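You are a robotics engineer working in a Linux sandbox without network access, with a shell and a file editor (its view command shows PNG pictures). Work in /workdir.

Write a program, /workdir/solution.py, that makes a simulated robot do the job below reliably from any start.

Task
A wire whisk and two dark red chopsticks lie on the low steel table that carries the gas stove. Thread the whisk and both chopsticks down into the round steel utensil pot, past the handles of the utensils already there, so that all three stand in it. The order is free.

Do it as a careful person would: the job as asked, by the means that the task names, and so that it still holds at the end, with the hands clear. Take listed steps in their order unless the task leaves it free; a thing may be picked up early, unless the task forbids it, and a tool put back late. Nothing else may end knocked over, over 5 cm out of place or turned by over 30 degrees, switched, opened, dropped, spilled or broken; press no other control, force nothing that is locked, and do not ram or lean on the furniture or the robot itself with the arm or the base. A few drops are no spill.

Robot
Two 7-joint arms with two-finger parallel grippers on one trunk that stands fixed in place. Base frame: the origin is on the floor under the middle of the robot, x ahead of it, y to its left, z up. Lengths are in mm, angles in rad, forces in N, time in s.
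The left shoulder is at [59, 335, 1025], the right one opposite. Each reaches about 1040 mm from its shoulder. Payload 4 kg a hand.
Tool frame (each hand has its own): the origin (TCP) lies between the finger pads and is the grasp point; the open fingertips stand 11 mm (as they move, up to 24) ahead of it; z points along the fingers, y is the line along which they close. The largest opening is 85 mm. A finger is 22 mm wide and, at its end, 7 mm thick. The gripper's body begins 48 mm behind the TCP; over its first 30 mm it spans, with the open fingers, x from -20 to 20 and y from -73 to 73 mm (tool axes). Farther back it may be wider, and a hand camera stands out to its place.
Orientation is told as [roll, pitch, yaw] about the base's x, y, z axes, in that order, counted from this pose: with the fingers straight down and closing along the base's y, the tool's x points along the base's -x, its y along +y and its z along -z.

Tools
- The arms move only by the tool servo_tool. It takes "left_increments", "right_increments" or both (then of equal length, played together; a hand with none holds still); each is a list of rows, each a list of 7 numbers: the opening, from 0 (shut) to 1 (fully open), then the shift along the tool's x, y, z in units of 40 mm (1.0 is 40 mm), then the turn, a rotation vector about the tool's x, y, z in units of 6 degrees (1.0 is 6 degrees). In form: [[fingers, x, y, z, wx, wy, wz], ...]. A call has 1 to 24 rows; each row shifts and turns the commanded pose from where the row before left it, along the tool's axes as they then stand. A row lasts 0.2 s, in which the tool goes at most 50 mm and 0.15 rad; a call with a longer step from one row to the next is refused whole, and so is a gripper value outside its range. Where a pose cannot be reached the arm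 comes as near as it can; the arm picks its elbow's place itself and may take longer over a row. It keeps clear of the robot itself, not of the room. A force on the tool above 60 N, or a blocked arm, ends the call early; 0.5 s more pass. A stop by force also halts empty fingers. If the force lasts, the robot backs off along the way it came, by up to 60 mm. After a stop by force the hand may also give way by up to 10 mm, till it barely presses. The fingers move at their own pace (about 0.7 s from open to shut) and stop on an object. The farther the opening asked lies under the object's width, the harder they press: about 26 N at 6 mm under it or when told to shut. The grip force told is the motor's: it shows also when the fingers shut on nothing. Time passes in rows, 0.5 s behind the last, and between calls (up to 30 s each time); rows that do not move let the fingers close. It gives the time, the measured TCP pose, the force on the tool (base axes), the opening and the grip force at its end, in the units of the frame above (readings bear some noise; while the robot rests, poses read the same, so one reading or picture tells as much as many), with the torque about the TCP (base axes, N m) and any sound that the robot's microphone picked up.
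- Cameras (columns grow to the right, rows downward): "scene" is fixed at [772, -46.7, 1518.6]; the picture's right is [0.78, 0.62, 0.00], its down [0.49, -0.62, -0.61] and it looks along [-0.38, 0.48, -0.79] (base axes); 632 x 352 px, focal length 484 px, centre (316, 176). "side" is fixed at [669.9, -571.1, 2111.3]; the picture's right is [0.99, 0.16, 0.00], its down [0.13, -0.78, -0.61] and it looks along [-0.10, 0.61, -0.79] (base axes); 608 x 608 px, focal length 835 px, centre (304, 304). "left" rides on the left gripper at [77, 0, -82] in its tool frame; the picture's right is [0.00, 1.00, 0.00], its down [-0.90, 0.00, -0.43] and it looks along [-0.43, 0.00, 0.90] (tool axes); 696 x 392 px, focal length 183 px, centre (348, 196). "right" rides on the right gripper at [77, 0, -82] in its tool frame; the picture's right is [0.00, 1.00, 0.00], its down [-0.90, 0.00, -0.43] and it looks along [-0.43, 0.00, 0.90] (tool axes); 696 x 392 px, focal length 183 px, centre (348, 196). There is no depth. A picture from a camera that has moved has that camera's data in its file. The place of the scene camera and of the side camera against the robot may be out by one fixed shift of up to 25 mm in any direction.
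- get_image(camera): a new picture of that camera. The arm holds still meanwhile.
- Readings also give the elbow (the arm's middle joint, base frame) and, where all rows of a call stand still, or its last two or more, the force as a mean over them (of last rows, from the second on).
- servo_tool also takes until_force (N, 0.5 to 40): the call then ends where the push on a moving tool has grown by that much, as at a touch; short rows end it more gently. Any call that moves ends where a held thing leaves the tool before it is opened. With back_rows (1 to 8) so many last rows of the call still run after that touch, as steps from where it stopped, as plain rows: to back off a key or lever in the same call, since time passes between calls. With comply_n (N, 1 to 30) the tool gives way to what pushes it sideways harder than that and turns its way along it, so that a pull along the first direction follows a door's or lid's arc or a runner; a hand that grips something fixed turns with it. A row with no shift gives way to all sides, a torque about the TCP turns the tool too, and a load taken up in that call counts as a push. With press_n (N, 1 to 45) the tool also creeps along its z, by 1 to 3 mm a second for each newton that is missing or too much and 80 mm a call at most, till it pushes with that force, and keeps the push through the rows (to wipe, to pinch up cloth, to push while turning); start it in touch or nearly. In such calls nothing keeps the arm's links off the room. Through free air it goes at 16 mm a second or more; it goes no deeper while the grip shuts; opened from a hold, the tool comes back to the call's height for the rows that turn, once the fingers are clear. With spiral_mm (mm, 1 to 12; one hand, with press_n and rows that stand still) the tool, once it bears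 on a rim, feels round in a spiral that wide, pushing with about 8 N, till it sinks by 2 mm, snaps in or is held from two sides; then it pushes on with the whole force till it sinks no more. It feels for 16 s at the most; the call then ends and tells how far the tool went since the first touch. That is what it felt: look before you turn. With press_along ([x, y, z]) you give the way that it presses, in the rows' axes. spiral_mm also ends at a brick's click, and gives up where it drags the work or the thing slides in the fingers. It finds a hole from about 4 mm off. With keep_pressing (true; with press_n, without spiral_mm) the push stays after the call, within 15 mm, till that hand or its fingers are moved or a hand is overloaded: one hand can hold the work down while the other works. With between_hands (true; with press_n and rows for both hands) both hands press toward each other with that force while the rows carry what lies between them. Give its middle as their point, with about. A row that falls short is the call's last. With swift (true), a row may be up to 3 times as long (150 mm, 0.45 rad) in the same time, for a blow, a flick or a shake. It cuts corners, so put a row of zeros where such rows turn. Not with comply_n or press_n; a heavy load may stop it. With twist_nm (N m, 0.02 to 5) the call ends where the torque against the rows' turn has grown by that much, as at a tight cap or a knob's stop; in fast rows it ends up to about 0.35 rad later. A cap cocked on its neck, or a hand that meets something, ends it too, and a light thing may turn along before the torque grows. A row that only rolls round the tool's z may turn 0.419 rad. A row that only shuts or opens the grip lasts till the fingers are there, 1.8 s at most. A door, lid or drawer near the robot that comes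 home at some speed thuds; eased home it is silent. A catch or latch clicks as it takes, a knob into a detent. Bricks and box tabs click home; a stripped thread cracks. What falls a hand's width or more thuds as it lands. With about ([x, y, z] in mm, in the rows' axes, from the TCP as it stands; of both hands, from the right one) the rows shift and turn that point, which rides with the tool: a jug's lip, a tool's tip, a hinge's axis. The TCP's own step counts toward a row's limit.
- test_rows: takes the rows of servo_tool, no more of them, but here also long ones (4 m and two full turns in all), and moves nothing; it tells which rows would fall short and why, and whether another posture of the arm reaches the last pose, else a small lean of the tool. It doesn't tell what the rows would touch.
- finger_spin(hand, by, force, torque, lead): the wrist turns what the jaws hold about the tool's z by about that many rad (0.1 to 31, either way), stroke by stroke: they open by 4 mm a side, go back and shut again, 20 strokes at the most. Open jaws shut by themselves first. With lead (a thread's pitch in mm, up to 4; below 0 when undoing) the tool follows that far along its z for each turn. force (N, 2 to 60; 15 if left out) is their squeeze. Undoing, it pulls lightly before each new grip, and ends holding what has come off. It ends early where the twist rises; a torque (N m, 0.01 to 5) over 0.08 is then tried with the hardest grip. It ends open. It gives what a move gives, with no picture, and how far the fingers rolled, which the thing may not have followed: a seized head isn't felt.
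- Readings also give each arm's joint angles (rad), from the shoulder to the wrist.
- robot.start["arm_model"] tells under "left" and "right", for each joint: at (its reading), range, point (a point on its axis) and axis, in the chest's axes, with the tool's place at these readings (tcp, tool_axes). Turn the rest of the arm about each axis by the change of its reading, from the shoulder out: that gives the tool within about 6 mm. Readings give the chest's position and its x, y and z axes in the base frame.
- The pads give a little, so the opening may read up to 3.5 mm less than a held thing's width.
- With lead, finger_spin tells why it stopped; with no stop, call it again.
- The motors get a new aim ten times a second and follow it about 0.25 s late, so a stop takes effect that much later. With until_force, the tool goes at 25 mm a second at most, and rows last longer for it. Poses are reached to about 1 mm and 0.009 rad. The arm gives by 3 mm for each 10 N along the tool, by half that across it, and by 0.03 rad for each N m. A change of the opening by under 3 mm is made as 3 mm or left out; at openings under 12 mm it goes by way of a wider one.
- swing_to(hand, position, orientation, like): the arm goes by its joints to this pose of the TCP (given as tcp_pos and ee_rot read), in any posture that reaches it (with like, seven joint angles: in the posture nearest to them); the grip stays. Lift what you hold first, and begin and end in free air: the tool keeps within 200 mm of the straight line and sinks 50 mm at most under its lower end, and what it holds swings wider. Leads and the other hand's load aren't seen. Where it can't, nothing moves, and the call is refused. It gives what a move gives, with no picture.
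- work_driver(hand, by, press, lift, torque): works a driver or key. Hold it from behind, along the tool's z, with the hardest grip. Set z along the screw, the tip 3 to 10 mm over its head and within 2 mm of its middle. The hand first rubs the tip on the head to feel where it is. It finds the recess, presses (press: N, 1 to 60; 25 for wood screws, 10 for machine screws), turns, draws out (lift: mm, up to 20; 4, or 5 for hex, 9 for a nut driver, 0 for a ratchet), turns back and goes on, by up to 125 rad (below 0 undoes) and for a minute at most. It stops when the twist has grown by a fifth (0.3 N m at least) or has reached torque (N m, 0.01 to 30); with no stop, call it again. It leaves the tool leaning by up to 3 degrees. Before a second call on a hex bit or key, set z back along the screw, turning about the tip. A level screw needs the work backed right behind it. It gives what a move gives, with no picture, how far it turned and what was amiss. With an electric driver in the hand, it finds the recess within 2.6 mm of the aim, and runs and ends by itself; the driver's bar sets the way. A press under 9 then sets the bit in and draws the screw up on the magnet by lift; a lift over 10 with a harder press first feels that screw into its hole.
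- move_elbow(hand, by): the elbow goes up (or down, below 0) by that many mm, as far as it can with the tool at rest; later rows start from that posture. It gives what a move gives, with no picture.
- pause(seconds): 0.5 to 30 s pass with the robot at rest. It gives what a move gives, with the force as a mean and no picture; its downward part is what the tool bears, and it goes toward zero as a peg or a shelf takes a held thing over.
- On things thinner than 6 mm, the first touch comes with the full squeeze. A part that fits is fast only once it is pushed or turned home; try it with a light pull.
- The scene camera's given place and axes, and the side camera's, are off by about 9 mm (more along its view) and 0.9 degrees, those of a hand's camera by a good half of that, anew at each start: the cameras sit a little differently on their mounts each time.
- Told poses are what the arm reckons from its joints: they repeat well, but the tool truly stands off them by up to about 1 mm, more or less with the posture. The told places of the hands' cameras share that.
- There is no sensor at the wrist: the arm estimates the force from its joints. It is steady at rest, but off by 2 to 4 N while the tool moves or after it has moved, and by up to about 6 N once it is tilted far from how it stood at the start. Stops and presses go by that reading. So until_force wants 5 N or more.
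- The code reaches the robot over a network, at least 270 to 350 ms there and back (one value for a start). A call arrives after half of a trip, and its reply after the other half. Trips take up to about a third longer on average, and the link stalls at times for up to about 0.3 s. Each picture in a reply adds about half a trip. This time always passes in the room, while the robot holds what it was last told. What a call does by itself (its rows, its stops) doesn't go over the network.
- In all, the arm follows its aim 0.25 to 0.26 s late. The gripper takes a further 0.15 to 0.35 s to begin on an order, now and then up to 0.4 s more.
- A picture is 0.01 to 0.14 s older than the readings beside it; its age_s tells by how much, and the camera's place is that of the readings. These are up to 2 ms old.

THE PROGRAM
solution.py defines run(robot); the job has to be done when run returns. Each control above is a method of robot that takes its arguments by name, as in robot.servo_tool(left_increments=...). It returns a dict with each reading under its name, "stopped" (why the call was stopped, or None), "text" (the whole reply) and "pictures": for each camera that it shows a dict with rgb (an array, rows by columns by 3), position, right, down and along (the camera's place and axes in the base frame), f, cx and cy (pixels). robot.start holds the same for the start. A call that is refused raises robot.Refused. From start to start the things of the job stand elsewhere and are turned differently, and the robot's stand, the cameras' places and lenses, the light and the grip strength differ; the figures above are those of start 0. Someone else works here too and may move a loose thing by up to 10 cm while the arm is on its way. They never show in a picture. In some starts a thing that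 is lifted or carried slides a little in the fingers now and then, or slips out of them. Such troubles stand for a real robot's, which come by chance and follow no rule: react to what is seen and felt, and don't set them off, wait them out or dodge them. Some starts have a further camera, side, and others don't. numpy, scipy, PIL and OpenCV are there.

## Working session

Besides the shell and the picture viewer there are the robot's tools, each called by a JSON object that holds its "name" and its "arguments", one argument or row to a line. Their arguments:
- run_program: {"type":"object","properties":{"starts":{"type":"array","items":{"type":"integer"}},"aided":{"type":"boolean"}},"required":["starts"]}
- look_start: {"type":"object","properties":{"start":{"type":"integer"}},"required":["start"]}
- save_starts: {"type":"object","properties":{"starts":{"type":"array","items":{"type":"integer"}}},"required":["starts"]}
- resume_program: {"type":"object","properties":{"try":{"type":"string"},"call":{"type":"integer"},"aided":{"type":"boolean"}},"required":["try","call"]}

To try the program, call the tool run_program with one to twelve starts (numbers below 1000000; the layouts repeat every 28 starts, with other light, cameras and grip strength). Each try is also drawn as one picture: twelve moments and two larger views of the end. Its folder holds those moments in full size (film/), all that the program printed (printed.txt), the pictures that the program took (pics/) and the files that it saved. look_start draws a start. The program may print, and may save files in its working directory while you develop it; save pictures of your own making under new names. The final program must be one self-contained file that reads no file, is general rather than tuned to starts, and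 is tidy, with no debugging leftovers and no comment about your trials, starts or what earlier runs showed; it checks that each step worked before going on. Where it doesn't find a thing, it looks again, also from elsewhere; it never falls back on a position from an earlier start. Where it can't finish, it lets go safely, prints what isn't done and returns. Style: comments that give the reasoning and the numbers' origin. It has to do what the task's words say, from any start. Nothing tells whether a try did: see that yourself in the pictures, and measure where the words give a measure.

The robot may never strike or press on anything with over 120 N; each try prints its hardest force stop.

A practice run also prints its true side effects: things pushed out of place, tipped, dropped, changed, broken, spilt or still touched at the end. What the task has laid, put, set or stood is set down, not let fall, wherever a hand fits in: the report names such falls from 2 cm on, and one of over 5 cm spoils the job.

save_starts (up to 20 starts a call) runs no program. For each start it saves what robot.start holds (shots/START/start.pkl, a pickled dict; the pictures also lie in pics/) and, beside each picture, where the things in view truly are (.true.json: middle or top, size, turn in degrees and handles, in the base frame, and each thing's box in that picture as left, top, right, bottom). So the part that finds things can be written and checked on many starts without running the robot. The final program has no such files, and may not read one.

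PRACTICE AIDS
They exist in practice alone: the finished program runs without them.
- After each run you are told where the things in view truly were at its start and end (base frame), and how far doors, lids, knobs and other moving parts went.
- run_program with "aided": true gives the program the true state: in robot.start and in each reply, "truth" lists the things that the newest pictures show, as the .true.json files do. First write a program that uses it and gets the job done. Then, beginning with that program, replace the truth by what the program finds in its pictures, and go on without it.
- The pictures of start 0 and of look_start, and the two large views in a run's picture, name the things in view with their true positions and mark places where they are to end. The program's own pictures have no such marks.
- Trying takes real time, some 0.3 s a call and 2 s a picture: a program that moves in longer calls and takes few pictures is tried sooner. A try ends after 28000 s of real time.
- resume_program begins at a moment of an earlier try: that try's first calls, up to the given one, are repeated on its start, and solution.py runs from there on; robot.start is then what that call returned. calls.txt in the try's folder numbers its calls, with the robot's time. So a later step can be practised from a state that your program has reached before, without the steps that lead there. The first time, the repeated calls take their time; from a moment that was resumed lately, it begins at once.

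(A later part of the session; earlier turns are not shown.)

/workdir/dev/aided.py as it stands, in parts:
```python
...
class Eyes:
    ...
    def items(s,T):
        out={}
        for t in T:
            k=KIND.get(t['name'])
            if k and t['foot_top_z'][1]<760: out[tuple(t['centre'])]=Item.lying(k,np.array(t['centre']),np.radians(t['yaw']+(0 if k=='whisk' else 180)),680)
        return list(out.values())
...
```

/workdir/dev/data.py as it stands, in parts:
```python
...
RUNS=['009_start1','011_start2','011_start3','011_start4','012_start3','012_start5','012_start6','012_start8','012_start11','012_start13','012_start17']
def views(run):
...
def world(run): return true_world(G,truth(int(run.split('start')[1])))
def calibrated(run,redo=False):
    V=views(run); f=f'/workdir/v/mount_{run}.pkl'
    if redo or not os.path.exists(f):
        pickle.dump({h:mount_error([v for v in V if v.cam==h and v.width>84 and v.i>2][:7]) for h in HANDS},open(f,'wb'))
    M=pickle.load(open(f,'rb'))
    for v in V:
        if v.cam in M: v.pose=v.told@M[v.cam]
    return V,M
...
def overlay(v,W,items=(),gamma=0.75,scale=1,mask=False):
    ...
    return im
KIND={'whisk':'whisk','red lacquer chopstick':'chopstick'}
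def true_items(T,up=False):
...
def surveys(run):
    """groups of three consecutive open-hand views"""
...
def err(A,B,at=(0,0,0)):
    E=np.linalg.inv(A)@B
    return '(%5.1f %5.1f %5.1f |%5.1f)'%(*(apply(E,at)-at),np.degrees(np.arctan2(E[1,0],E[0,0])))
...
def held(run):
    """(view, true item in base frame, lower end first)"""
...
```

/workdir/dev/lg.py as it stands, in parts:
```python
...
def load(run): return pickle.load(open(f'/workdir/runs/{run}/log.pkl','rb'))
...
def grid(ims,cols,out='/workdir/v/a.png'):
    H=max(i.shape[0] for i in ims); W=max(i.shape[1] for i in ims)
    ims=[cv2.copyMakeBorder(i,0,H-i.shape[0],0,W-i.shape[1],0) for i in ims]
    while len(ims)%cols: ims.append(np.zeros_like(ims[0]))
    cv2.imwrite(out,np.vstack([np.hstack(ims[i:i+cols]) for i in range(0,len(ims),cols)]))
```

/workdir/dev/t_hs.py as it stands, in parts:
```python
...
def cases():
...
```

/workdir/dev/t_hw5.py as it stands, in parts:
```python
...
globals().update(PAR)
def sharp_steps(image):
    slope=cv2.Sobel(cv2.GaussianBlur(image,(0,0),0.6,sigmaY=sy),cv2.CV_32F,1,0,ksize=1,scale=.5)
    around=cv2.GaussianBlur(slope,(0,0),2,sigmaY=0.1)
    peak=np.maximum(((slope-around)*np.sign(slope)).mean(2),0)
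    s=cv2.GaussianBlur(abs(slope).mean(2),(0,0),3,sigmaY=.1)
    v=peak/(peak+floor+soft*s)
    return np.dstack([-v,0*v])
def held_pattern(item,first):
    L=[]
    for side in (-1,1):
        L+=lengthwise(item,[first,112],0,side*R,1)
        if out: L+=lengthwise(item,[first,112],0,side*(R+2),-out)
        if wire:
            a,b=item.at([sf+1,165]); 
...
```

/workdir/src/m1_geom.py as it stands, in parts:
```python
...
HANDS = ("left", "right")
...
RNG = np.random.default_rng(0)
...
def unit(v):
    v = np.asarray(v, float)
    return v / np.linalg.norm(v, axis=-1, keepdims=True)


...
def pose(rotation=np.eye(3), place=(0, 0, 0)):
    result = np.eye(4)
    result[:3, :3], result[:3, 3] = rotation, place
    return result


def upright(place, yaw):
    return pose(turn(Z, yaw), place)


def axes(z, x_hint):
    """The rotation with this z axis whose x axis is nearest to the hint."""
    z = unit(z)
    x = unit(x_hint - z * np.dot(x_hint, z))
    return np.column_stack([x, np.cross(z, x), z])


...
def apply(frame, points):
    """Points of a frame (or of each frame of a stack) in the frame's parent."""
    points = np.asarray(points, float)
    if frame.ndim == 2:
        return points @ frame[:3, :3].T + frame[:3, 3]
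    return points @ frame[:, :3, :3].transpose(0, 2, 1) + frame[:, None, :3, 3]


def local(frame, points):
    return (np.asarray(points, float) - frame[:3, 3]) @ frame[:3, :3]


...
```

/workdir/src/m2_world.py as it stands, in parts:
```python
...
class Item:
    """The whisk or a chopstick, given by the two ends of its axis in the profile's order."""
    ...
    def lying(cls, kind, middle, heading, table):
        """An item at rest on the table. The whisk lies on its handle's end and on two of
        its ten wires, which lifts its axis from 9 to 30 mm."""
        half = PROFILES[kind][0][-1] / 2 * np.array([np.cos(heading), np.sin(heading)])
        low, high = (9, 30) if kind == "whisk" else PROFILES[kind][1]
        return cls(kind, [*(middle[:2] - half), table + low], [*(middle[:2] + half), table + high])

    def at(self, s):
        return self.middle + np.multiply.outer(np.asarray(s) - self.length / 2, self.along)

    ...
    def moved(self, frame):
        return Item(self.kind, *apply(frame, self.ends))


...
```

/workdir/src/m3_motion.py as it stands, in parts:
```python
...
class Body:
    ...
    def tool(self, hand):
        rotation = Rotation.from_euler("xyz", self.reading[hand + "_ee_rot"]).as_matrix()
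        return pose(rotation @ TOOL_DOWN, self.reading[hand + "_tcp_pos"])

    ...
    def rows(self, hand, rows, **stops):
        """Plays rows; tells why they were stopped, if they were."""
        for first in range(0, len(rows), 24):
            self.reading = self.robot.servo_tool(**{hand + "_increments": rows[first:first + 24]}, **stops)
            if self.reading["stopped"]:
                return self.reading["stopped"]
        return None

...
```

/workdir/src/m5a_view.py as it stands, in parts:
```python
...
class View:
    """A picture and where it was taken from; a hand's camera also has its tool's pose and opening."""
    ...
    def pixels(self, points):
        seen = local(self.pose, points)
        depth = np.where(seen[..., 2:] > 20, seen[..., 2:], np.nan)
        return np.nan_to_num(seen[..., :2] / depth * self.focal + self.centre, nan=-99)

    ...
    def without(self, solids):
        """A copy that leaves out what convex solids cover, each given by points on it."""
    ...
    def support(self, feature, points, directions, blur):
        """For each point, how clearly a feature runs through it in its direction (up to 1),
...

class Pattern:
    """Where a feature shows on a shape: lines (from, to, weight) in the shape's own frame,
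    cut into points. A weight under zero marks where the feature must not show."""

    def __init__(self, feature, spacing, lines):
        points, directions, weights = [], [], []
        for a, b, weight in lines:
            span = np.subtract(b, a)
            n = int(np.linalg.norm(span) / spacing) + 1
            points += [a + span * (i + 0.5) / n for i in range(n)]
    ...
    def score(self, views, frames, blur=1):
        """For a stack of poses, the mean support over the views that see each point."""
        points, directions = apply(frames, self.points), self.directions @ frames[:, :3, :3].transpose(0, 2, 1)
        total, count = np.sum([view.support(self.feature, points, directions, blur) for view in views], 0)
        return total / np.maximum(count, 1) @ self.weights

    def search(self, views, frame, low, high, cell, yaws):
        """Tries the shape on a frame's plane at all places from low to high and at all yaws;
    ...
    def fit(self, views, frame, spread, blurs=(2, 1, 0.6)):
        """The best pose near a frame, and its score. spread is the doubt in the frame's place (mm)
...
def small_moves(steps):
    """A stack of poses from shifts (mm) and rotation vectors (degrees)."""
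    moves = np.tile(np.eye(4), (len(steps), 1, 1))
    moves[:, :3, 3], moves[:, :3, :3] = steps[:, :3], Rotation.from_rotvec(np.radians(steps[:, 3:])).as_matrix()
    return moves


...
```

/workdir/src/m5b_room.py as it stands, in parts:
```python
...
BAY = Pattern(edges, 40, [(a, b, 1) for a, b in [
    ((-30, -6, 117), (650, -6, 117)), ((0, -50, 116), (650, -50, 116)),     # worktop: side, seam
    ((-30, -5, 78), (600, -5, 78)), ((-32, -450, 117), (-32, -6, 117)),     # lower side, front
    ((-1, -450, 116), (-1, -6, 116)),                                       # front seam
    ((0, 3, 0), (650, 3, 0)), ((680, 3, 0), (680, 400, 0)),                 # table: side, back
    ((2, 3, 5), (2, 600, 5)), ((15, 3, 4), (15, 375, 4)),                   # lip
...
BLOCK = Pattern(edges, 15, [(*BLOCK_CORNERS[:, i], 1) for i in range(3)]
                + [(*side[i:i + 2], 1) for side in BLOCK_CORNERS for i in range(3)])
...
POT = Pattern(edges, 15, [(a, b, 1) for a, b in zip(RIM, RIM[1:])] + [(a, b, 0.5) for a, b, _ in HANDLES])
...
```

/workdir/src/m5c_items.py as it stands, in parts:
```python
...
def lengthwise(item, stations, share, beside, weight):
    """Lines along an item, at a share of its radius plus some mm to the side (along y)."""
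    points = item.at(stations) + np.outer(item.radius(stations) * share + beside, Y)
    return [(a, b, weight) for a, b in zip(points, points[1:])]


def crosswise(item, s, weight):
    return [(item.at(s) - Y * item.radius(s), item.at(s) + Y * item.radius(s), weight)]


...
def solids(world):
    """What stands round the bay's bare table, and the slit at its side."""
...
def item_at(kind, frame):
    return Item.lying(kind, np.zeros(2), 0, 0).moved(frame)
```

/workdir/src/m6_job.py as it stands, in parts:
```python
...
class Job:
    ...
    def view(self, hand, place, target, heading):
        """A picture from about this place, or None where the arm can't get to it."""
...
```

```bash
cd /workdir && python - <<'EOF'
import re
p='src/m5a_view.py'; s=open(p).read()
s=s.replace('''class Pattern:
''','''def sharp_steps(image):
    """Like edges, for lines that run about upright in the picture, but by sharpness rather than
    strength: the outline of polished steel is faint and sharp, its gleams are strong and soft."""
    def sideways(field, width):
        return cv2.GaussianBlur(field, (0, 0), width, sigmaY=0.1)

    slope = cv2.Sobel(cv2.GaussianBlur(image, (0, 0), 0.6, sigmaY=6), cv2.CV_32F, 1, 0, ksize=1, scale=0.5)
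    peak = np.maximum(((slope - sideways(slope, 2)) * np.sign(slope)).mean(2), 0)
    return np.dstack([-peak / (peak + 0.006 + 0.5 * sideways(abs(slope).mean(2), 3)), 0 * peak])


class Pattern:
''')
open(p,'w').write(s)
EOF
cat > dev/t_k.py <<'EOF'
from data import *
def facing(view,item,s):
    across=unit(np.cross(view.pose[:3,3]-item.at(s),item.along))
    return pose(axes(np.cross(item.along,across),item.along),item.at(s))
def fit_whisk(view,item,spread,pw=.004):
    frame=facing(view,item,200); own=item.moved(np.linalg.inv(frame))
    s=np.arange(20,90,2); first=s[(view.pixels(item.at(s))[:,1]<15).sum()-1 if (view.pixels(item.at(s))[:,1]<15).any() else 0]
    L=[]
    for side in (-1,1):
        for off,w in ((0,1),(2,-.8)):
            L+=lengthwise(own,[first,112],0,side*(10.2+off),w)
            L.append((own.at(128)+side*Y*(6.3+off),own.at(165)+side*Y*(10.6+off),w/2))
        for y in (1.2,3.5):
            L+=[(*(own.at(st)+[0,side*y,4]),w) for st,w in (([127,134],1),([119,126],-1))]
    P=Pattern(sharp_steps,2,L)
    spread=np.array(spread)
    Gs=RNG.normal(size=(6000,6)); sc=P.score([view],frame@small_moves(Gs*spread),1.5)-pw*(Gs**2).sum(1)
    r=[P.fit([view],f,spread/4,(1,.6)) for f in frame@small_moves(Gs[np.argsort(-sc)[:6]]*spread)]
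    def far(f):
        E=np.linalg.inv(frame)@f; return ((np.r_[E[:3,3],np.degrees(Rotation.from_matrix(E[:3,:3]).as_rotvec())]/(spread+.3))**2).sum()
    f,s=max(r,key=lambda a:a[1]-pw*far(a[0]))
    return own.moved(f),s
def desc(x): return np.array([np.degrees(np.arcsin(-x.along[2])),np.degrees(np.arcsin(-x.along[1])),*x.ends[0]])
if __name__=='__main__':
  rng=np.random.default_rng(1); rows=[]
  for run in RUNS[1:]:
    W=world(run); V,M=calibrated(run); o=run[4:]
    for v in V:
        if v.cam in HANDS and abs(v.width-62)<3:
            T=[t for t in true_items(v.truth) if t.kind=='whisk' and np.linalg.norm(t.at(200)-v.tool[:3,3])<135]
            for t in T*2:
                guess=Item.lying('whisk',t.middle+rng.normal(size=3)*3,np.arctan2(t.along[1],t.along[0])+rng.normal()*.04,680)
                it,s=fit_whisk(v,guess,(6,5,0,0,0,3)); 
                d=it.at(200)-t.at(200); o+=' | P%d %.2f al %.1f lat %.1f ang %.1f'%(v.i,s,d@t.along,np.cross(t.along,d)[2],np.degrees(np.cross(t.along,it.along)[2]))
            if T: o+=' off %.2f %.2f'%tuple(fit_whisk(v,t.moved(pose(place=np.cross(Z,t.along)*k)),(6,5,0,0,0,3))[1] for k in (-40,40))
    for v,t in held(run):
        if t.kind!='whisk': continue
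        inpot=local(W.pot,t.ends[0])[2]<140 and np.linalg.norm(local(W.pot,t.ends[0])[:2])<70
        F=facing(v,t,200); guess=t.moved(F@small_moves(np.array([[rng.normal()*4,0,rng.normal()*3,0,rng.normal()*4,rng.normal()*3]]))[0]@np.linalg.inv(F))
        it,s=fit_whisk(v,guess,(6,1.5,4,0,5,4)); iv=np.linalg.inv(v.tool); d=desc(it.moved(iv))-desc(t.moved(iv))
        o+=' | %s%d %.2f %s'%('IN' if inpot else 'H',v.i,s,'' if inpot else d[2:].round().astype(int))
        if not inpot: rows.append(d)
    print(o,flush=True)
  print(np.median(rows,0).round(1),np.std(rows,0).round(1))
EOF
cd dev && python t_k.py
```

```text
start2 | P77 0.18 al 0.3 lat 1.1 ang 0.5 | P77 0.20 al -1.1 lat 1.1 ang 0.8 off 0.06 0.12 | H83 0.28 [ 2 -1  3] | H92 0.28 [ 2 -2 14] | H96 0.21 [ 3  6 11] | IN100 0.06 
start3 | P70 0.21 al -0.8 lat -2.3 ang -0.6 | P70 0.20 al 0.9 lat -1.3 ang -0.6 off 0.09 0.11 | H76 0.29 [ 3  2 -5] | H81 0.28 [ -2   2 -11] | IN85 0.12 
start4 | P86 0.14 al 1.7 lat -5.5 ang -3.9 | P86 0.14 al 1.2 lat -5.9 ang -4.1 off 0.08 0.05 | H92 0.21 [ 5  0 -3] | H99 0.20 [-9 -1 -2] | H103 0.23 [-8  0  1] | IN107 0.15 
start3 | P70 0.20 al 0.8 lat 2.8 ang 3.3 | P70 0.20 al 0.2 lat 3.7 ang 3.8 off 0.14 0.12 | P100 0.21 al -3.3 lat 0.9 ang 2.9 | P100 0.22 al -2.8 lat 0.9 ang 2.8 off 0.10 0.10 | H106 0.29 [ -6   3 -11] | H112 0.26 [ -6   3 -16] | IN116 0.11 
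start5 | P80 0.26 al 0.7 lat -1.0 ang 1.2 | P80 0.25 al 0.3 lat -0.8 ang 1.2 off 0.06 0.16 | H86 0.28 [ 2 -1 -6] | H92 0.26 [-2 -4 -3] | IN96 0.11 
start6 | P103 0.20 al 0.8 lat 0.8 ang 0.6 | P103 0.23 al 7.7 lat -7.6 ang -3.2 off 0.09 0.10 | P127 0.24 al 3.9 lat -0.7 ang -1.9 | P127 0.24 al 3.1 lat -1.3 ang -2.2 off 0.06 0.09 | H133 0.28 [-1 -2 -7] | H138 0.21 [ 0  1 17] | H142 0.21 [  1   0 -18] | IN146 0.09 
start8 | P110 0.18 al -5.0 lat 2.0 ang 1.5 | P110 0.17 al -3.9 lat 4.6 ang 4.7 off 0.09 0.07 | P132 0.18 al 7.0 lat 9.6 ang 1.8 | P132 0.19 al -10.5 lat -3.9 ang 3.1 off 0.08 0.08 | H116 0.27 [3 4 8] | H138 0.18 [  6  25 -15] | H145 0.11 [-2 20 10] | IN149 0.11 
start11 | P79 0.20 al 1.8 lat -1.1 ang 2.8 | P79 0.20 al 2.6 lat -2.0 ang 2.2 off 0.09 0.12 | H85 0.29 [ 0  0 -6] | H90 0.24 [ 0 -3  6] | H94 0.27 [  3  -1 -14] | IN98 0.05 
start13 | P79 0.20 al 5.4 lat 4.6 ang 2.1 | P79 0.21 al 5.5 lat 3.9 ang 1.5 off 0.11 0.09 | H85 0.31 [ 3  3 -9] | H91 0.23 [ 1 -4 12] | H95 0.25 [  2   1 -17] | IN99 0.10 
start17 | P62 0.18 al -4.5 lat -4.6 ang -1.0 | P62 0.18 al -3.5 lat -5.4 ang -1.3 off 0.09 0.11 | H68 0.32 [ 5  1 -6] | H72 0.26 [4 1 1] | H76 0.25 [0 1 2] | IN80 0.15 
[-1.1  0.2  1.2  0.6 -3.3] [2.9 1.8 3.8 6.3 9.8]
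```

```bash
cd /workdir/dev && cat > t_k2.py <<'EOF'
from t_k import *
rng=np.random.default_rng(1); ims=[]
for run in RUNS[1:]:
    W=world(run); V,M=calibrated(run); o=run[4:]
    for v in V:
        if v.cam in HANDS and abs(v.width-62)<3:
            for t in [t for t in true_items(v.truth) if t.kind=='whisk' and np.linalg.norm(t.at(200)-v.tool[:3,3])<135]:
                for k in range(2):
                    g=upright(t.middle*[1,1,0]+[0,0,680]+rng.normal(size=3)*[3,3,0],np.degrees(np.arctan2(t.along[1],t.along[0]))+rng.normal()*2)
                    f,s=LYING['whisk'].fit([v],g,(5,4,0,0,0,2.5),(3,2,1)); it=item_at('whisk',f)
                    d=it.at(200)-t.at(200); o+=' | P%d %.2f al %.1f lat %.1f ang %.1f'%(v.i,s,d@t.along,np.cross(t.along,d)[2],np.degrees(np.cross(t.along,it.along)[2]))
                im=overlay(v,None,scale=1.5)
                for x,c in ((t,(0,0,255)),(it,(0,255,0))):
                    for p in v.pixels(x.at([0,124,289])): cv2.circle(im,tuple(np.round((p+.5)*1.5-.5).astype(int).tolist()),2,c,-1)
                im=im[:430,522-58:522+58].copy(); cv2.putText(im,run[9:]+' %d'%v.i,(2,425),0,.4,(0,255,255)); ims.append(im)
    print(o)
grid(ims,13)
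EOF
python t_k2.py
```

```text
start2 | P77 0.28 al 4.1 lat 1.9 ang 2.0 | P77 0.27 al 6.5 lat 2.9 ang 2.4
start3 | P70 0.31 al 5.8 lat -0.5 ang 1.1 | P70 0.31 al 5.8 lat -0.6 ang 1.0
start4 | P86 0.35 al 0.5 lat -0.0 ang 0.4 | P86 0.35 al 0.5 lat 0.1 ang 0.5
start3 | P70 0.26 al -0.4 lat -1.5 ang 0.8 | P70 0.31 al 6.2 lat -0.2 ang 1.1 | P100 0.31 al 5.9 lat 2.4 ang 2.6 | P100 0.32 al 5.6 lat 2.2 ang 2.7
start5 | P80 0.29 al 0.5 lat -0.8 ang 2.1 | P80 0.31 al 7.4 lat 0.7 ang 2.6
start6 | P103 0.27 al 5.2 lat 1.5 ang -2.8 | P103 0.26 al 4.2 lat -0.2 ang -1.3 | P127 0.27 al 7.6 lat 0.2 ang -2.3 | P127 0.27 al 7.6 lat 0.1 ang -2.4
start8 | P110 0.29 al 3.2 lat 1.2 ang 0.8 | P110 0.29 al 3.2 lat 1.2 ang 0.8 | P132 0.35 al -1.2 lat -4.5 ang 2.4 | P132 0.35 al -1.0 lat -4.5 ang 2.2
start11 | P79 0.26 al -0.8 lat 0.0 ang 1.6 | P79 0.26 al -0.9 lat 0.4 ang 1.9
start13 | P79 0.27 al 5.7 lat 0.8 ang 1.4 | P79 0.27 al 5.6 lat 0.7 ang 1.3
start17 | P62 0.33 al -1.9 lat 1.2 ang 1.2 | P62 0.35 al -9.0 lat 5.1 ang 3.0
```

View /workdir/v/a.png

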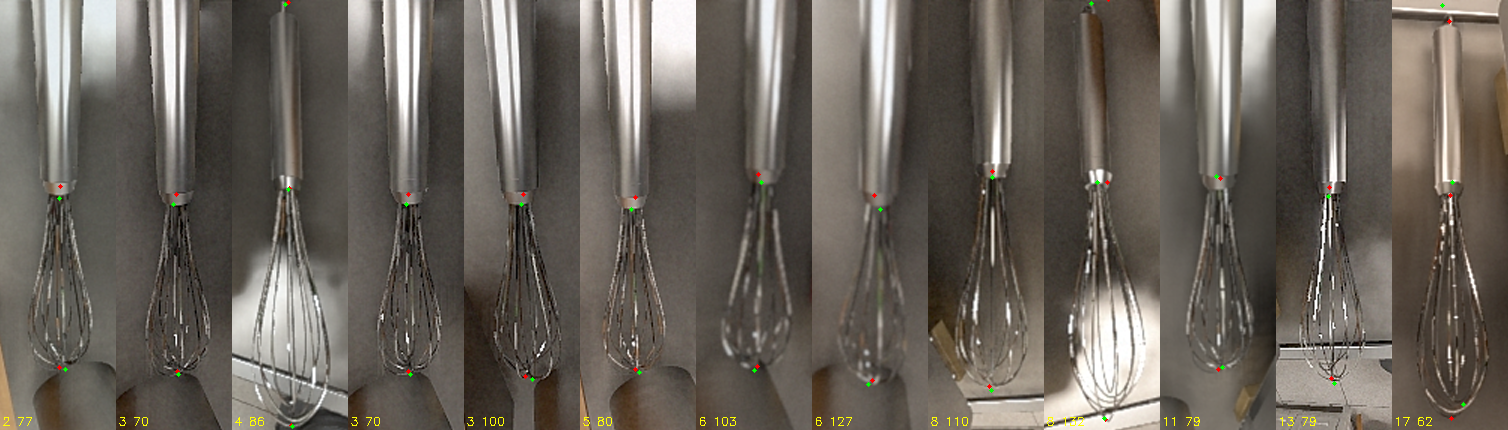

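```bash
cd /workdir/dev && cat > t_k3.py <<'EOF'
from data import *
def pack(v): return dict(rgb=v.rgb,position=v.pose[:3,3],right=v.pose[:3,0],along=v.pose[:3,2],f=v.focal,cx=v.centre[0]+.5,cy=v.centre[1]+.5),v.tool,v.width
f='/workdir/v/lying.pkl'
if not os.path.exists(f):
    C=[]
    for run in RUNS[1:]:
        V,M=calibrated(run); SS=surveys(run)[1:]
        for v in V:
            if v.cam in HANDS and v.i>30 and (abs(v.width-62)<3 or abs(v.width-20)<2 or v.width<1):
                S=[S for S in SS if S[0].i<v.i][-1]
                T0=true_items(sum([u.truth for u in S],[]))
                T=[t for t in true_items(v.truth) if (t.kind=='whisk')==(v.width>50) or v.width<1]
                if not T: continue
                t=min(T,key=lambda t:np.linalg.norm(t.at(np.arange(0,220,10))-apply(v.tool,[0,0,110]),axis=1).min())
                same=any(abs(u.ends-t.ends).max()<2 for u in T0)
                C.append((run,v.i,t.kind,t.ends,same,pack(v),[pack(u) for u in S]))
    pickle.dump(C,open(f,'wb'))
CASES=[(run,i,Item(k,*e),same,View(*p),[View(*u) for u in S]) for run,i,k,e,same,p,S in pickle.load(open(f,'rb'))]
def pattern(fer=(124,),fw=2,inner=.5,hin=.5,edge=.9,sp=8,end=284,outw=7):
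    item = Item.lying('whisk', np.zeros(2), 0, 0)
    handle, wires = [16, 116], [140, 176, 216, 237, 262, 280]
    lines = crosswise(item, 13, 2) + sum([crosswise(item, s, fw) for s in fer],[]) + crosswise(item, end, 2)
    for side in (-1, 1):
        lines += lengthwise(item, handle, side * 0.9, 0, 1) + lengthwise(item, handle, side * 0.3, 0, hin)
        lines += lengthwise(item, wires, side * edge, 0, 1) + lengthwise(item, wires, side * 0.4, 0, inner)
        lines += lengthwise(item, handle, side, side * 12, -0.7) + lengthwise(item, wires, side, side * outw, -1)
        lines += lengthwise(item, [-12, 8], 0, side * 7, -1) + lengthwise(item, [292, 310], 0, side * 10, -1)
    return Pattern(edges, sp, lines)
if __name__=='__main__':
  for kw in eval(sys.argv[1]):
    P=pattern(**kw); rng=np.random.default_rng(1); R={'S':[],'P':[],'J':[]}
    for run,i,t,same,v,S in CASES:
        if t.kind!='whisk' or not same: continue
        S=[u.without(solids(world(run))[-6:]) for u in S]
        for k in range(2):
            g=upright(t.middle*[1,1,0]+[0,0,680]+rng.normal(size=3)*[3,3,0],np.degrees(np.arctan2(t.along[1],t.along[0]))+rng.normal()*2)
            for name,vs in (('S',S),('P',[v]),('J',S+[v]*3)):
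                fr,s=P.fit(vs,g,(5,4,0,0,0,2.5),(3,2,1)); it=item_at('whisk',fr); d=it.at(200)-t.at(200)
                R[name].append((d@t.along,np.cross(t.along,d)[2],np.degrees(np.cross(t.along,it.along)[2]),s*10))
    print(kw,*['%s %s±%s'%(k,np.mean(r,0).round(1),np.std(r,0).round(1)[:3]) for k,r in R.items()],flush=True)
EOF
python t_k3.py "[{}]"; python t_k3.py "[dict(fer=(129,)),dict(fer=(120,129)),dict(fer=(129,),sp=4),dict(fer=(129,),sp=4,edge=1.)]" > /tmp/a1 & python t_k3.py "[dict(fer=(129,),sp=4,hin=0),dict(fer=(129,),sp=4,outw=5),dict(fer=(129,),sp=4,end=288,fw=4),dict(fer=(129,),sp=4,inner=0)]" > /tmp/a2; wait; cat /tmp/a1 /tmp/a2
```

```text
{} S [-1.5  0.6  0.9  2.8]±[2.6 1.7 1.2] P [2.3 0.5 1.3 3. ]±[5.1 1.8 1.8] J [-1.2  0.6  1.1  2.9]±[2.9 1.7 1.4]
{'fer': (129,)} S [-2.3  0.7  0.8  2.9]±[2.  1.7 1.2] P [-0.3  0.   1.2  3. ]±[3.4 1.8 1.7] J [-2.5  0.6  1.2  3. ]±[2.8 1.7 1.4]
{'fer': (120, 129)} S [-1.3  0.7  0.9  2.7]±[1.8 1.7 1.2] P [1.  0.1 1.2 2.8]±[4.7 1.8 1.7] J [-0.8  0.6  1.1  2.7]±[1.9 1.4 1.3]
{'fer': (129,), 'sp': 4} S [-2.5  0.6  0.9  2.9]±[2.2 1.6 1.3] P [-1.1  0.1  1.2  3. ]±[3.6 1.8 1.8] J [-2.3  0.6  1.2  3. ]±[2.5 1.7 1.3]
{'fer': (129,), 'sp': 4, 'edge': 1.0} S [-2.   0.7  0.9  2.8]±[1.7 1.6 1.2] P [ 0.2 -0.2  1.2  2.8]±[3.8 1.7 1.6] J [-2.1  0.5  1.2  2.9]±[2.5 1.8 1.5]
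{'fer': (129,), 'sp': 4, 'hin': 0} S [-3.   0.4  0.9  2.6]±[2.8 1.6 1.6] P [-0.9  0.1  1.3  2.8]±[3.  1.8 1.8] J [-2.7  0.7  1.3  2.7]±[2.7 1.7 1.3]
{'fer': (129,), 'sp': 4, 'outw': 5} S [-2.9  0.5  0.8  2.8]±[2.5 2.2 1.7] P [-1.2  0.1  1.1  2.8]±[3.8 1.8 2.1] J [-2.6  0.7  1.3  2.9]±[2.7 2.  1.3]
{'fer': (129,), 'sp': 4, 'end': 288, 'fw': 4} S [-2.9  0.6  0.8  2.8]±[2.  1.6 1.2] P [-1.2  0.2  1.1  3. ]±[2.7 1.9 1.9] J [-2.5  0.6  1.2  2.9]±[2.7 1.8 1.3]
{'fer': (129,), 'sp': 4, 'inner': 0} S [-2.2  0.9  1.   2.9]±[2.  1.5 1.2] P [-0.3  0.5  1.4  3. ]±[4.  1.8 1.7] J [-2.   0.8  1.4  3. ]±[2.4 1.5 1.2]
```

```bash
cd /workdir/dev && cat > t_k4.py <<'EOF'
from t_k3 import *
st=Item.lying('chopstick',np.zeros(2),0,0)
OUT=Pattern(edges,4,[l for side in (-1,1) for stations,w in (([1,219],1),([-10,-1],-1),([221,230],-1)) for l in lengthwise(st,stations,0,side*2.7,w)])
P=LYING['chopstick']; rng=np.random.default_rng(1)
for run,i,t,same,v,S in CASES:
    if t.kind=='whisk': continue
    W=world(run); vv=v.without(solids(W)[-6:])
    g0=upright(t.middle*[1,1,0]+[0,0,680],np.degrees(np.arctan2(t.along[1],t.along[0])))
    g=g0@upright(rng.normal(size=3)*[2,2,0],rng.normal()*.7)
    f,s=P.fit([vv],g,(0,3,0,0,0,1.5)); it=item_at('chopstick',f)
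    aim=apply(v.tool,[0,0,110]); sg=np.clip((aim-t.ends[0])@t.along,0,220)
    d=it.at(sg)-t.at(sg)
    sh=np.arange(-100,101,5); sc=P.score([vv],f@small_moves(np.c_[sh,np.zeros((len(sh),5))]))
    # red along the line
    ss=np.arange(-40,261,10); sup,seen=vv.support(red_lines,it.at(ss),np.tile(it.along,(len(ss),1)),1)
    print(run[4:],i,'w%.0f'%v.width,'s%.0f'%sg,'%.2f lat %.1f ang %.1f'%(s,np.cross(t.along,d)[2],np.degrees(np.cross(t.along,it.along)[2])),''.join('.' if n<.5 else str(int(np.clip(x*10,0,9))) for x,n in zip(sup,seen)).replace('0','_'))
EOF
python t_k4.py
```

```text
Traceback (most recent call last):
  File "/workdir/dev/t_k4.py", line 16, in <module>
    print(run[4:],i,'w%.0f'%v.width,'s%.0f'%sg,'%.2f lat %.1f ang %.1f'%(s,np.cross(t.along,d)[2],np.degrees(np.cross(t.along,it.along)[2])),''.join('.' if n<.5 else str(int(np.clip(x*10,0,9))) for x,n in zip(sup,seen)).replace('0','_'))
                            ^^^^^^^
AttributeError: 'View' object has no attribute 'width'
```

```bash
cd /workdir/dev && sed -i "s/'w%.0f'%v.width,//" t_k4.py && python t_k4.py
```

```text
start2 124 s31 0.68 lat 1.0 ang -0.6 ___145677777777777777766654____
start2 165 s188 0.76 lat -1.5 ang -0.2 ....67777788888888888777764____
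start3 108 s188 0.76 lat -0.8 ang -0.2 ....777777778888888887767751__1
start4 126 s189 0.71 lat 1.3 ang 0.2 .___47777777777778777777775____
start4 168 s188 0.74 lat 0.7 ang -0.2 .....7777777777778887777775____
start3 142 s188 0.77 lat -0.8 ang -0.0 .....7787788888888888777764____
start3 178 s138 0.58 lat -0.7 ang -0.3 .........7777776678777677775___
start3 208 s189 0.75 lat 0.0 ang 0.1 .21257777778778788888888876____
start5 121 s29 0.74 lat -0.6 ang 0.7 ____677777777777788777888866___
start5 164 s139 0.65 lat 1.4 ang -0.2 ____466666767777777655567754___
start5 192 s189 0.73 lat -0.3 ang 0.6 _1__46777777777777788888775____
start6 169 s82 0.66 lat -1.5 ang 0.1 ____46566667777756656666662....
start6 194 s30 0.64 lat -1.8 ang -0.3 ____145666676667666677777751___
start6 235 s86 0.45 lat -1.1 ang -1.0 ...........66545787777666742...
start6 259 s33 0.56 lat -1.0 ang -0.1 ____2344556677777777777........
start8 168 s189 0.73 lat 0.5 ang -0.1 .....7777666777777777777775____
start8 213 s22 0.66 lat -4.5 ang 0.8 ___135676666677777777777775_1__
start8 240 s30 0.72 lat -0.6 ang -0.1 ___1467777777777777777877764__.
start11 119 s190 0.75 lat 1.0 ang 0.5 .....7777777777788888887775____
start11 157 s82 0.69 lat -2.0 ang 0.7 ____577677777777776677777761___
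start11 181 s30 0.73 lat 0.0 ang 0.3 ____577777778887777777777741__.
start13 121 s188 0.74 lat 0.3 ang -0.3 ....677777777778888777777651___
start13 159 s152 0.75 lat -0.5 ang -0.3 ___167777777777778878888886___.
start13 188 s187 0.73 lat -0.2 ang -0.0 .....8777787878778777777775___3
start17 105 s179 0.62 lat -3.5 ang -0.7 .......8877777777666666666541__
start17 151 s198 0.36 lat -1.7 ang -0.7 ...............6676776777741___
start17 177 s189 0.69 lat -1.6 ang 0.2 ...267776777776777777777765____
```

```bash
cd /workdir/dev && cat > t_hs3.py <<'EOF'
from t_hs import *
from t_k import facing
rng=np.random.default_rng(0)
for run,i,v,t,w,inpot in cases():
    v.free[:]=1
    s0=(np.array([0,0,21])-t.ends[0])@t.along
    T=t.moved(v.tool); F=facing(v,T,s0); own=T.moved(np.linalg.inv(F))
    near=Pattern(red_lines,3,[((-95,0,0),(-25,0,0),1)])
    f,sc=near.fit([v],F@small_moves(np.array([[0,0,0,0,0,rng.normal()*2]]))[0],(0,.7,0,0,0,3))
    it=own.moved(f if not inpot else F)
    ss=np.r_[np.arange(-30,180,10),np.arange(180,260,4)]; sup,seen=v.support(red_lines,it.at(ss),np.tile(it.along,(len(ss),1)),.6)
    txt=''.join('.' if n<.5 else str(int(np.clip(x*10,0,9))) for x,n in zip(sup,seen)).replace('0','_')
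    print('%-8s %3d'%(run[4:],i),'IN' if inpot else '  ','p%2.0f s0 %.0f %.2f dy %4.1f'%(desc(t)[0],s0,sc,local(v.tool,it.ends[0])[1]-t.ends[0][1]),txt[:3],txt[3:21],txt[21:31],txt[31:])
EOF
python t_hs3.py | awk 'NR%3!=0'
```

```text
start2   131    p32 s0 189 0.81 dy -1.6 ... .67778888888888877 54_1415565 42____1___
start2   135    p34 s0 189 0.83 dy  1.0 ... 788778888888888887 653_454311 2_________
start2   143 IN p33 s0 190 0.39 dy -0.0 ... .____________37777 7533457621 3_________
start2   172    p20 s0 188 0.77 dy -0.6 ... .....8888888877766 63_3566666 251_1_____
start2   183 IN p21 s0 188 0.20 dy -0.0 ... ....._______1_3663 2_________ _2_1______
start3   115    p20 s0 188 0.68 dy  1.7 ... ....78888887776567 733_42555_ 3__22_____
start3   124 IN p20 s0 189 0.21 dy  0.0 ... ...._____1_1__1211 3_____5341 2_______1_
start4   133    p31 s0 188 0.76 dy  2.0 ... ..8888888888887765 2___3_21__ 3__11_____
start4   145    p35 s0 187 0.82 dy -3.4 ... 888888888888888777 42___322__ 4_________
start4   149 IN p35 s0 186 0.32 dy -0.0 ... 11_2_________15777 _____64221 3_________
start4   182    p22 s0 185 0.77 dy -5.4 ... .....8888888877776 5245554551 4____1__1_
start4   186    p21 s0 187 0.78 dy -4.3 ... .....8888888878877 53__565443 3_________
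start4   194 IN p21 s0 186 0.21 dy  0.0 ... ....._________3777 ___1___1__ 3_________
start3   149    p21 s0 188 0.72 dy -0.5 ... .....8888888776654 14__2_____ 4__2_1____
start3   160 IN p20 s0 188 0.19 dy -0.0 ... .....______1__15__ ________2_ 41________
start3   215    p32 s0 187 0.81 dy -1.2 ... .48888888888888877 56_545331_ 3_________
start3   226 IN p31 s0 188 0.26 dy -0.0 ... .._2_1_____1___776 _1__3_____ 4___1___1_
start5   128    p43 s0 191 0.82 dy -2.0 __3 777778878888888888 7664467777 3________1
start5   136    p42 s0 189 0.83 dy -6.4 _16 878788888888888888 773_167676 52________
start5   140 IN p42 s0 190 0.40 dy -0.0 ___ 2__1_1_______33668 74__466755 _______1_2
start5   204    p31 s0 189 0.82 dy -5.1 ... 888888888888888788 77__557656 4__1______
start5   208 IN p32 s0 189 0.26 dy -0.0 ... __1____1____2_6567 45________ ________1_
start6   206    p38 s0 189 0.79 dy -2.3 445 777888888888888888 511__54122 3_________
start6   210    p38 s0 189 0.79 dy -2.8 __6 877888888888888887 5433343433 2_________
start6   266    p 1 s0 187 0.68 dy  1.0 ... .......78888777655 _34_655554 3_________
start6   271    p 4 s0 187 0.61 dy  0.2 ... .......77777765544 1_5232232_ ______1___
start6   279 IN p 4 s0 187 0.06 dy -0.0 ... .......__1_____1_4 4____1121_ _______2_1
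start8   175    p28 s0 188 0.77 dy -0.4 ... ....67888888877776 53342_____ ___2_____1
start8   186 IN p27 s0 188 0.25 dy  0.0 ... ....____1___1_1777 34__1_312_ _______1_1
start8   247    p31 s0 189 0.82 dy  0.7 ... ..7777888888888888 763__34553 3____2____
start8   258 IN p32 s0 189 0.32 dy -0.0 ... ..21__________6788 775_223354 3_________
start11  126    p26 s0 189 0.75 dy -2.1 ... ....36778888777764 6412______ 3__1_____1
start11  138 IN p25 s0 189 0.26 dy -0.0 ... ....._________6776 521___2_1_ 3_________
start11  188    p33 s0 189 0.83 dy -0.1 ... ..8877888888888887 643_124344 4_______11
start11  199    p34 s0 189 0.83 dy -0.6 ... .77778888888888888 8611166555 3_________
start11  203 IN p33 s0 190 0.32 dy  0.0 ... ..____________6888 75__455333 3_________
start13  133    p21 s0 187 0.79 dy  2.3 ... ...888888778888888 ____457778 63___1__1_
start13  137    p21 s0 187 0.79 dy  1.7 ... ...888888888888878 ____567777 52___21112
start13  195    p15 s0 188 0.77 dy  1.8 ... .....7777777777777 8876765175 5_1_______
start13  200    p15 s0 189 0.75 dy  1.4 ... .....8887778888776 ___3567777 41__1_2_3_
start17  112    p 1 s0 179 0.75 dy -1.5 ... ......778888888774 _367777776 561_______
start17  119    p 2 s0 179 0.67 dy -1.2 ... ......777777776666 5577777787 65_1___2_2
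start17  127 IN p 2 s0 180 0.02 dy  0.0 ... ......__1_______2_ _2________ _2________
start17  184    p21 s0 187 0.76 dy -2.4 ... ....77888888887765 44_3_23121 _3_____1__
start17  193    p22 s0 187 0.79 dy -0.4 ... ....88888888888776 53___45665 4_________
start17  197 IN p22 s0 189 0.26 dy -0.0 ... ....__________5663 1_________ ______11__
```

```bash
cd /workdir && cat dev/sweep.py dev/t_plan.py dev/t_room.py; tail -12 runs/012_start0/trace.txt; grep -h -B2 -A3 "Setback" runs/01[12]*/trace.txt | cut -c1-170 | grep -v truth
```

```text
from data import *
S=[]
for run in RUNS:
    V,M=calibrated(run); W=world(run); seen=[]
    for v in V:
        if v.cam in HANDS and v.width>80 and local(W.bay,v.pose[:3,3])[2]<520 and all(abs(v.pose-p).max()>5 for p in seen):
            seen.append(v.pose); v.pose=np.linalg.inv(W.bay)@v.pose; S.append(v)
print(len(S))
def sweep(name,fn,A,B,n=14):
    a,b=np.meshgrid(np.arange(*A,1.),np.arange(*B,1.)); t=np.linspace(0,1,n)
    P=fn(a[...,None],b[...,None],t); D=fn(a[...,None],b[...,None],t+1e-3)-P; D=unit(D)
    sc=sum(v.support(P,D,0.7).mean(-1) for v in S)/len(S)
    pk=np.argwhere((sc==ndimage.maximum_filter(sc,5))&(sc>0.55*sc.max()))
    print(name,sorted([(round(float(sc[i,j]),3),int(a[i,j]),int(b[i,j])) for i,j in pk],reverse=True)[:9])
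    im=cv2.applyColorMap((255*np.clip(sc/sc.max(),0,1)).astype(np.uint8)[::-1],cv2.COLORMAP_INFERNO); im=cv2.resize(im,None,fx=3,fy=3,interpolation=0); cv2.putText(im,name,(2,12),0,.45,(255,255,255)); return im
st=lambda *c: np.stack(np.broadcast_arrays(*c),-1)
if __name__=='__main__':
    ims=[sweep('worktop y,z',lambda a,b,t:st(20+480*t,a,b),(-60,20),(-10,135)),
    sweep('stove y,z',lambda a,b,t:st(70+370*t,a,b),(355,410),(0,160)),
    sweep('lip x,z',lambda a,b,t:st(a,20+340*t,b),(-15,35),(-40,20)),
    sweep('wfront x,z',lambda a,b,t:st(a,-30-270*t,b),(-50,25),(70,135)),
    sweep('sfront x,z',lambda a,b,t:st(a,390+130*t,b),(20,80),(20,160)),
    sweep('wall x,z',lambda a,b,t:st(a,20+380*t,b),(660,700),(-15,25)),
    sweep('sback x,z',lambda a,b,t:st(a,390+130*t,b),(440,490),(125,165)),
    sweep('pot r,z',lambda a,b,t:st(435+a*np.cos(t*6),265+a*np.sin(t*6),b),(45,75),(130,170),24),
    sweep('wok r,z',lambda a,b,t:st(265+a*np.cos(t*6),545+a*np.sin(t*6),b),(150,180),(255,295),40),
    sweep('bfront x,z',lambda a,b,t:st(a,95+80*t,b),(230,375),(-10,155),6)]
    H=max(i.shape[0] for i in ims); cv2.imwrite('/workdir/v/a.png',np.hstack([cv2.copyMakeBorder(i,0,H-i.shape[0],0,4,0) for i in ims[:5]+ims[-1:]]))
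from off import *
g=load_src(['m1_geom.py','m2_world.py','m3_motion.py','m4_plan.py']); globals().update(g)
for s in map(int,sys.argv[1:]):
    b=Body(Fake(s)); W=b.world=true_world(g,truth(s))
    for it in W.lying:
        t=time.time(); cg=clear_grips(W,it); p=plan_pick(b,it)
        out=f"{s} {it.kind[:2]} {local(W.bay,it.ends)[:,:2].round().astype(int).tolist()} n={len(cg)}"
        if p: continue
        p=plan_nudge(b,it)
        if p:
            h,q,tool,push=p; T=np.linalg.inv(W.bay)@tool
            out+=f" {h[0]} tip{apply(T,[0,0,24]).round()} z{T[:3,2].round(1)} x{T[:3,0].round(1)} push {(W.bay[:3,:3].T@push)[:2].round()} room {W.gap(way_in(tool),hand_balls(0),('table',it)).min():.0f}"
        print(out,f"{time.time()-t:.1f}s",flush=True)
from data import *
for s in map(int,sys.argv[1:]):
    st=Fake(s).start; V=[View(p,None,st[c+'_width'] if c in HANDS else None) for c,p in st['pictures'].items() if c!='side']
    t=time.time(); bay,sc=rough_bay(V); E=np.linalg.inv(true_world(G,truth(s)).bay)@bay
    print(s,apply(E,[200,180,0]).round()[:2]-[200,180],'%.1f'%np.degrees(np.arctan2(E[1,0],E[0,0])),'sc %.2f'%sc,'%.1fs'%(time.time()-t),flush=True)
    ~~~~~~~~~^^^^^^^^^^^
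  File "solution.py", line 756, in park
    self.body.go(hand, [pose(turn(Z, 180 + side * heading) @ TOOL_DOWN,
    ~~~~~~~~~~~~^^^^^^^^^^^^^^^^^^^^^^^^^^^^^^^^^^^^^^^^^^^^^^^^^^^^^^^
                             shoulder + turn(Z, side * heading) @ [reach, 0, 170])
                             ^^^^^^^^^^^^^^^^^^^^^^^^^^^^^^^^^^^^^^^^^^^^^^^^^^^^^
                        for heading in (20, 35, 50) for reach in (380, 450)])
                        ^^^^^^^^^^^^^^^^^^^^^^^^^^^^^^^^^^^^^^^^^^^^^^^^^^^^^
  File "solution.py", line 484, in go
    raise Setback("out of the %s arm's reach" % hand)
<run_path>.Setback: out of the left arm's reach

                        ^^^^^^^^^^^^^^^^^^^^^^^^^^^^^^^^^^^^^^^^^^^^^^^^^^^^^
  File "solution.py", line 484, in go
    raise Setback("out of the %s arm's reach" % hand)
<run_path>.Setback: out of the left arm's reach

--
> pick ('wh', [[46, 314], [334, 288]]) right #67
Setback: the fingers shut to 0.0 mm on the whisk
> recover #78
--
> pick ('wh', [[36, 230], [324, 230]]) right #75
Setback: the whisk is no longer where it was
> recover #79
--
> pick ('wh', [[78, 247], [364, 287]]) right #95
  #108 servo r t240 [758.1, -49.5, 767.8] F [0, -1, 0] w 21.6  stopped in row 5 (right hand): the held thing left the tool; the commanded pose is now the 
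Setback: the whisk slipped out
> recover #109
--
> pick ('wh', [[320, 235], [56, 353]]) left #103
   in hand #117 pitch 5.5 yaw -0.2 tip [188.0, -3.0, 17.0] dc [0, -3, -6] w 41.0
Setback: no clear way for the left arm
> recover #117
```

```bash
cd /workdir/dev && python - <<'EOF'
from data import *
L=load('012_start5')
r=[x for x in L if x[0]=='get_image'][3][2]; print(list(r.keys())); print(r['text'][:300]); p=list(r['pictures'].values())[0]; print([k for k in p])
r=[x for x in L if x[0]=='servo_tool'][3][2]; print(list(r.keys()), list(r['pictures']))
# pot yaw ranking and first-stage accuracy with the told (uncalibrated) poses of the three wide views
for run in RUNS[1:]:
    V=views(run); W=world(run)
    S=[v for v in V if v.cam in HANDS and v.width>80 and v.i>8]
    h=S[0].cam; n1=next(i for i,v in enumerate(S) if v.cam!=h); B=S[n1:n1+3]
    F,sc=BAY.search(B,W.bay@upright([13,-22,0],0),(-48,-48),(48,48),4,np.arange(-3,3.1,.5))
    bay,s0=BAY.fit(B,F[np.argmax(sc)],(3,3,3,0,0,.4))
    o=run[4:]+' '+err(W.bay,bay,(200,180,0))+' %.2f'%s0
    for P,T in ((BLOCK,W.block),(POT,W.pot)):
        frames,scores=P.search(B,bay,(50,40),(640,340),5,range(0,360,5))
        f,s=P.fit(B,frames[np.argmax(P.score(B,frames,2))],(4,4,0,0,0,4)); o+=' '+err(T,f)+' %.2f'%s
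    print(o)
EOF
```

```text
['stopped', 'text', 'taken', 'truth', 'pictures']
taken
['position', 'right', 'down', 'along', 'f', 'cx', 'cy', 'age_s', 'rgb']
['stopped', 'text', 't', 'left_tcp_pos', 'left_ee_rot', 'left_force', 'left_mean force', 'left_ft_torque', 'left_width', 'left_gripper_force', 'left_joint angles', 'left_elbow', 'right_tcp_pos', 'right_ee_rot', 'right_force', 'right_mean force', 'right_ft_torque', 'right_width', 'right_gripper_force', 'right_joint angles', 'right_elbow', "left joints allow a turn about the tool's z of", 'chest position', 'chest axes', 'truth', 'pictures'] []
start2 ( -1.1  -0.5   1.2 | -0.0) 0.45 ( -0.5   0.0   1.2 | -0.3) 0.48 (  0.5  -0.6   1.2 | -0.2) 0.50
start3 ( -0.2  -3.2   0.9 |  0.4) 0.44 ( -0.5  -2.2   0.9 |  0.6) 0.39 ( -0.6  -0.7   0.9 |  5.0) 0.48
start4 ( -4.9   0.7  -9.1 |  0.0) 0.31 ( -9.8  -2.2  -9.1 | -1.6) 0.28 (-10.7  -2.9  -9.1 |  1.9) 0.44
start3 ( -0.3  -3.2   0.8 |  0.3) 0.44 ( -0.5  -2.0   0.8 |  0.6) 0.39 (  0.2  -1.2   0.8 |  3.8) 0.47
start5 ( -1.4   1.1  -6.6 | -0.4) 0.39 ( -2.4   2.1  -6.6 | -0.2) 0.42 ( -0.9   3.2  -6.6 | -3.8) 0.45
start6 ( -6.3  -3.9   0.2 |  0.0) 0.39 ( -5.1  -3.9   0.2 | -0.6) 0.43 ( -4.6  -2.3   0.2 |  0.7) 0.45
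start8 (  3.4   1.5  -5.8 |  0.4) 0.39 (  2.9   2.7  -5.8 |  0.5) 0.35 ( -1.0   2.6  -5.8 |  0.9) 0.48
start11 ( -5.5  -5.0   9.7 | -0.0) 0.40 ( -0.7  -3.2   9.7 | -0.3) 0.47 (  0.2  -3.1   9.7 |  4.2) 0.50
start13 (  6.9   3.4  -9.2 |  0.3) 0.40 (  3.4   3.2  -9.2 |  0.2) 0.42 (  1.6   1.5  -9.2 |  0.2) 0.45
start17 ( -1.2  -0.1  -2.5 | -0.1) 0.40 ( -0.8   0.3  -2.5 | -0.0) 0.45 ( -1.2   2.2  -2.5 | -2.8) 0.51
```

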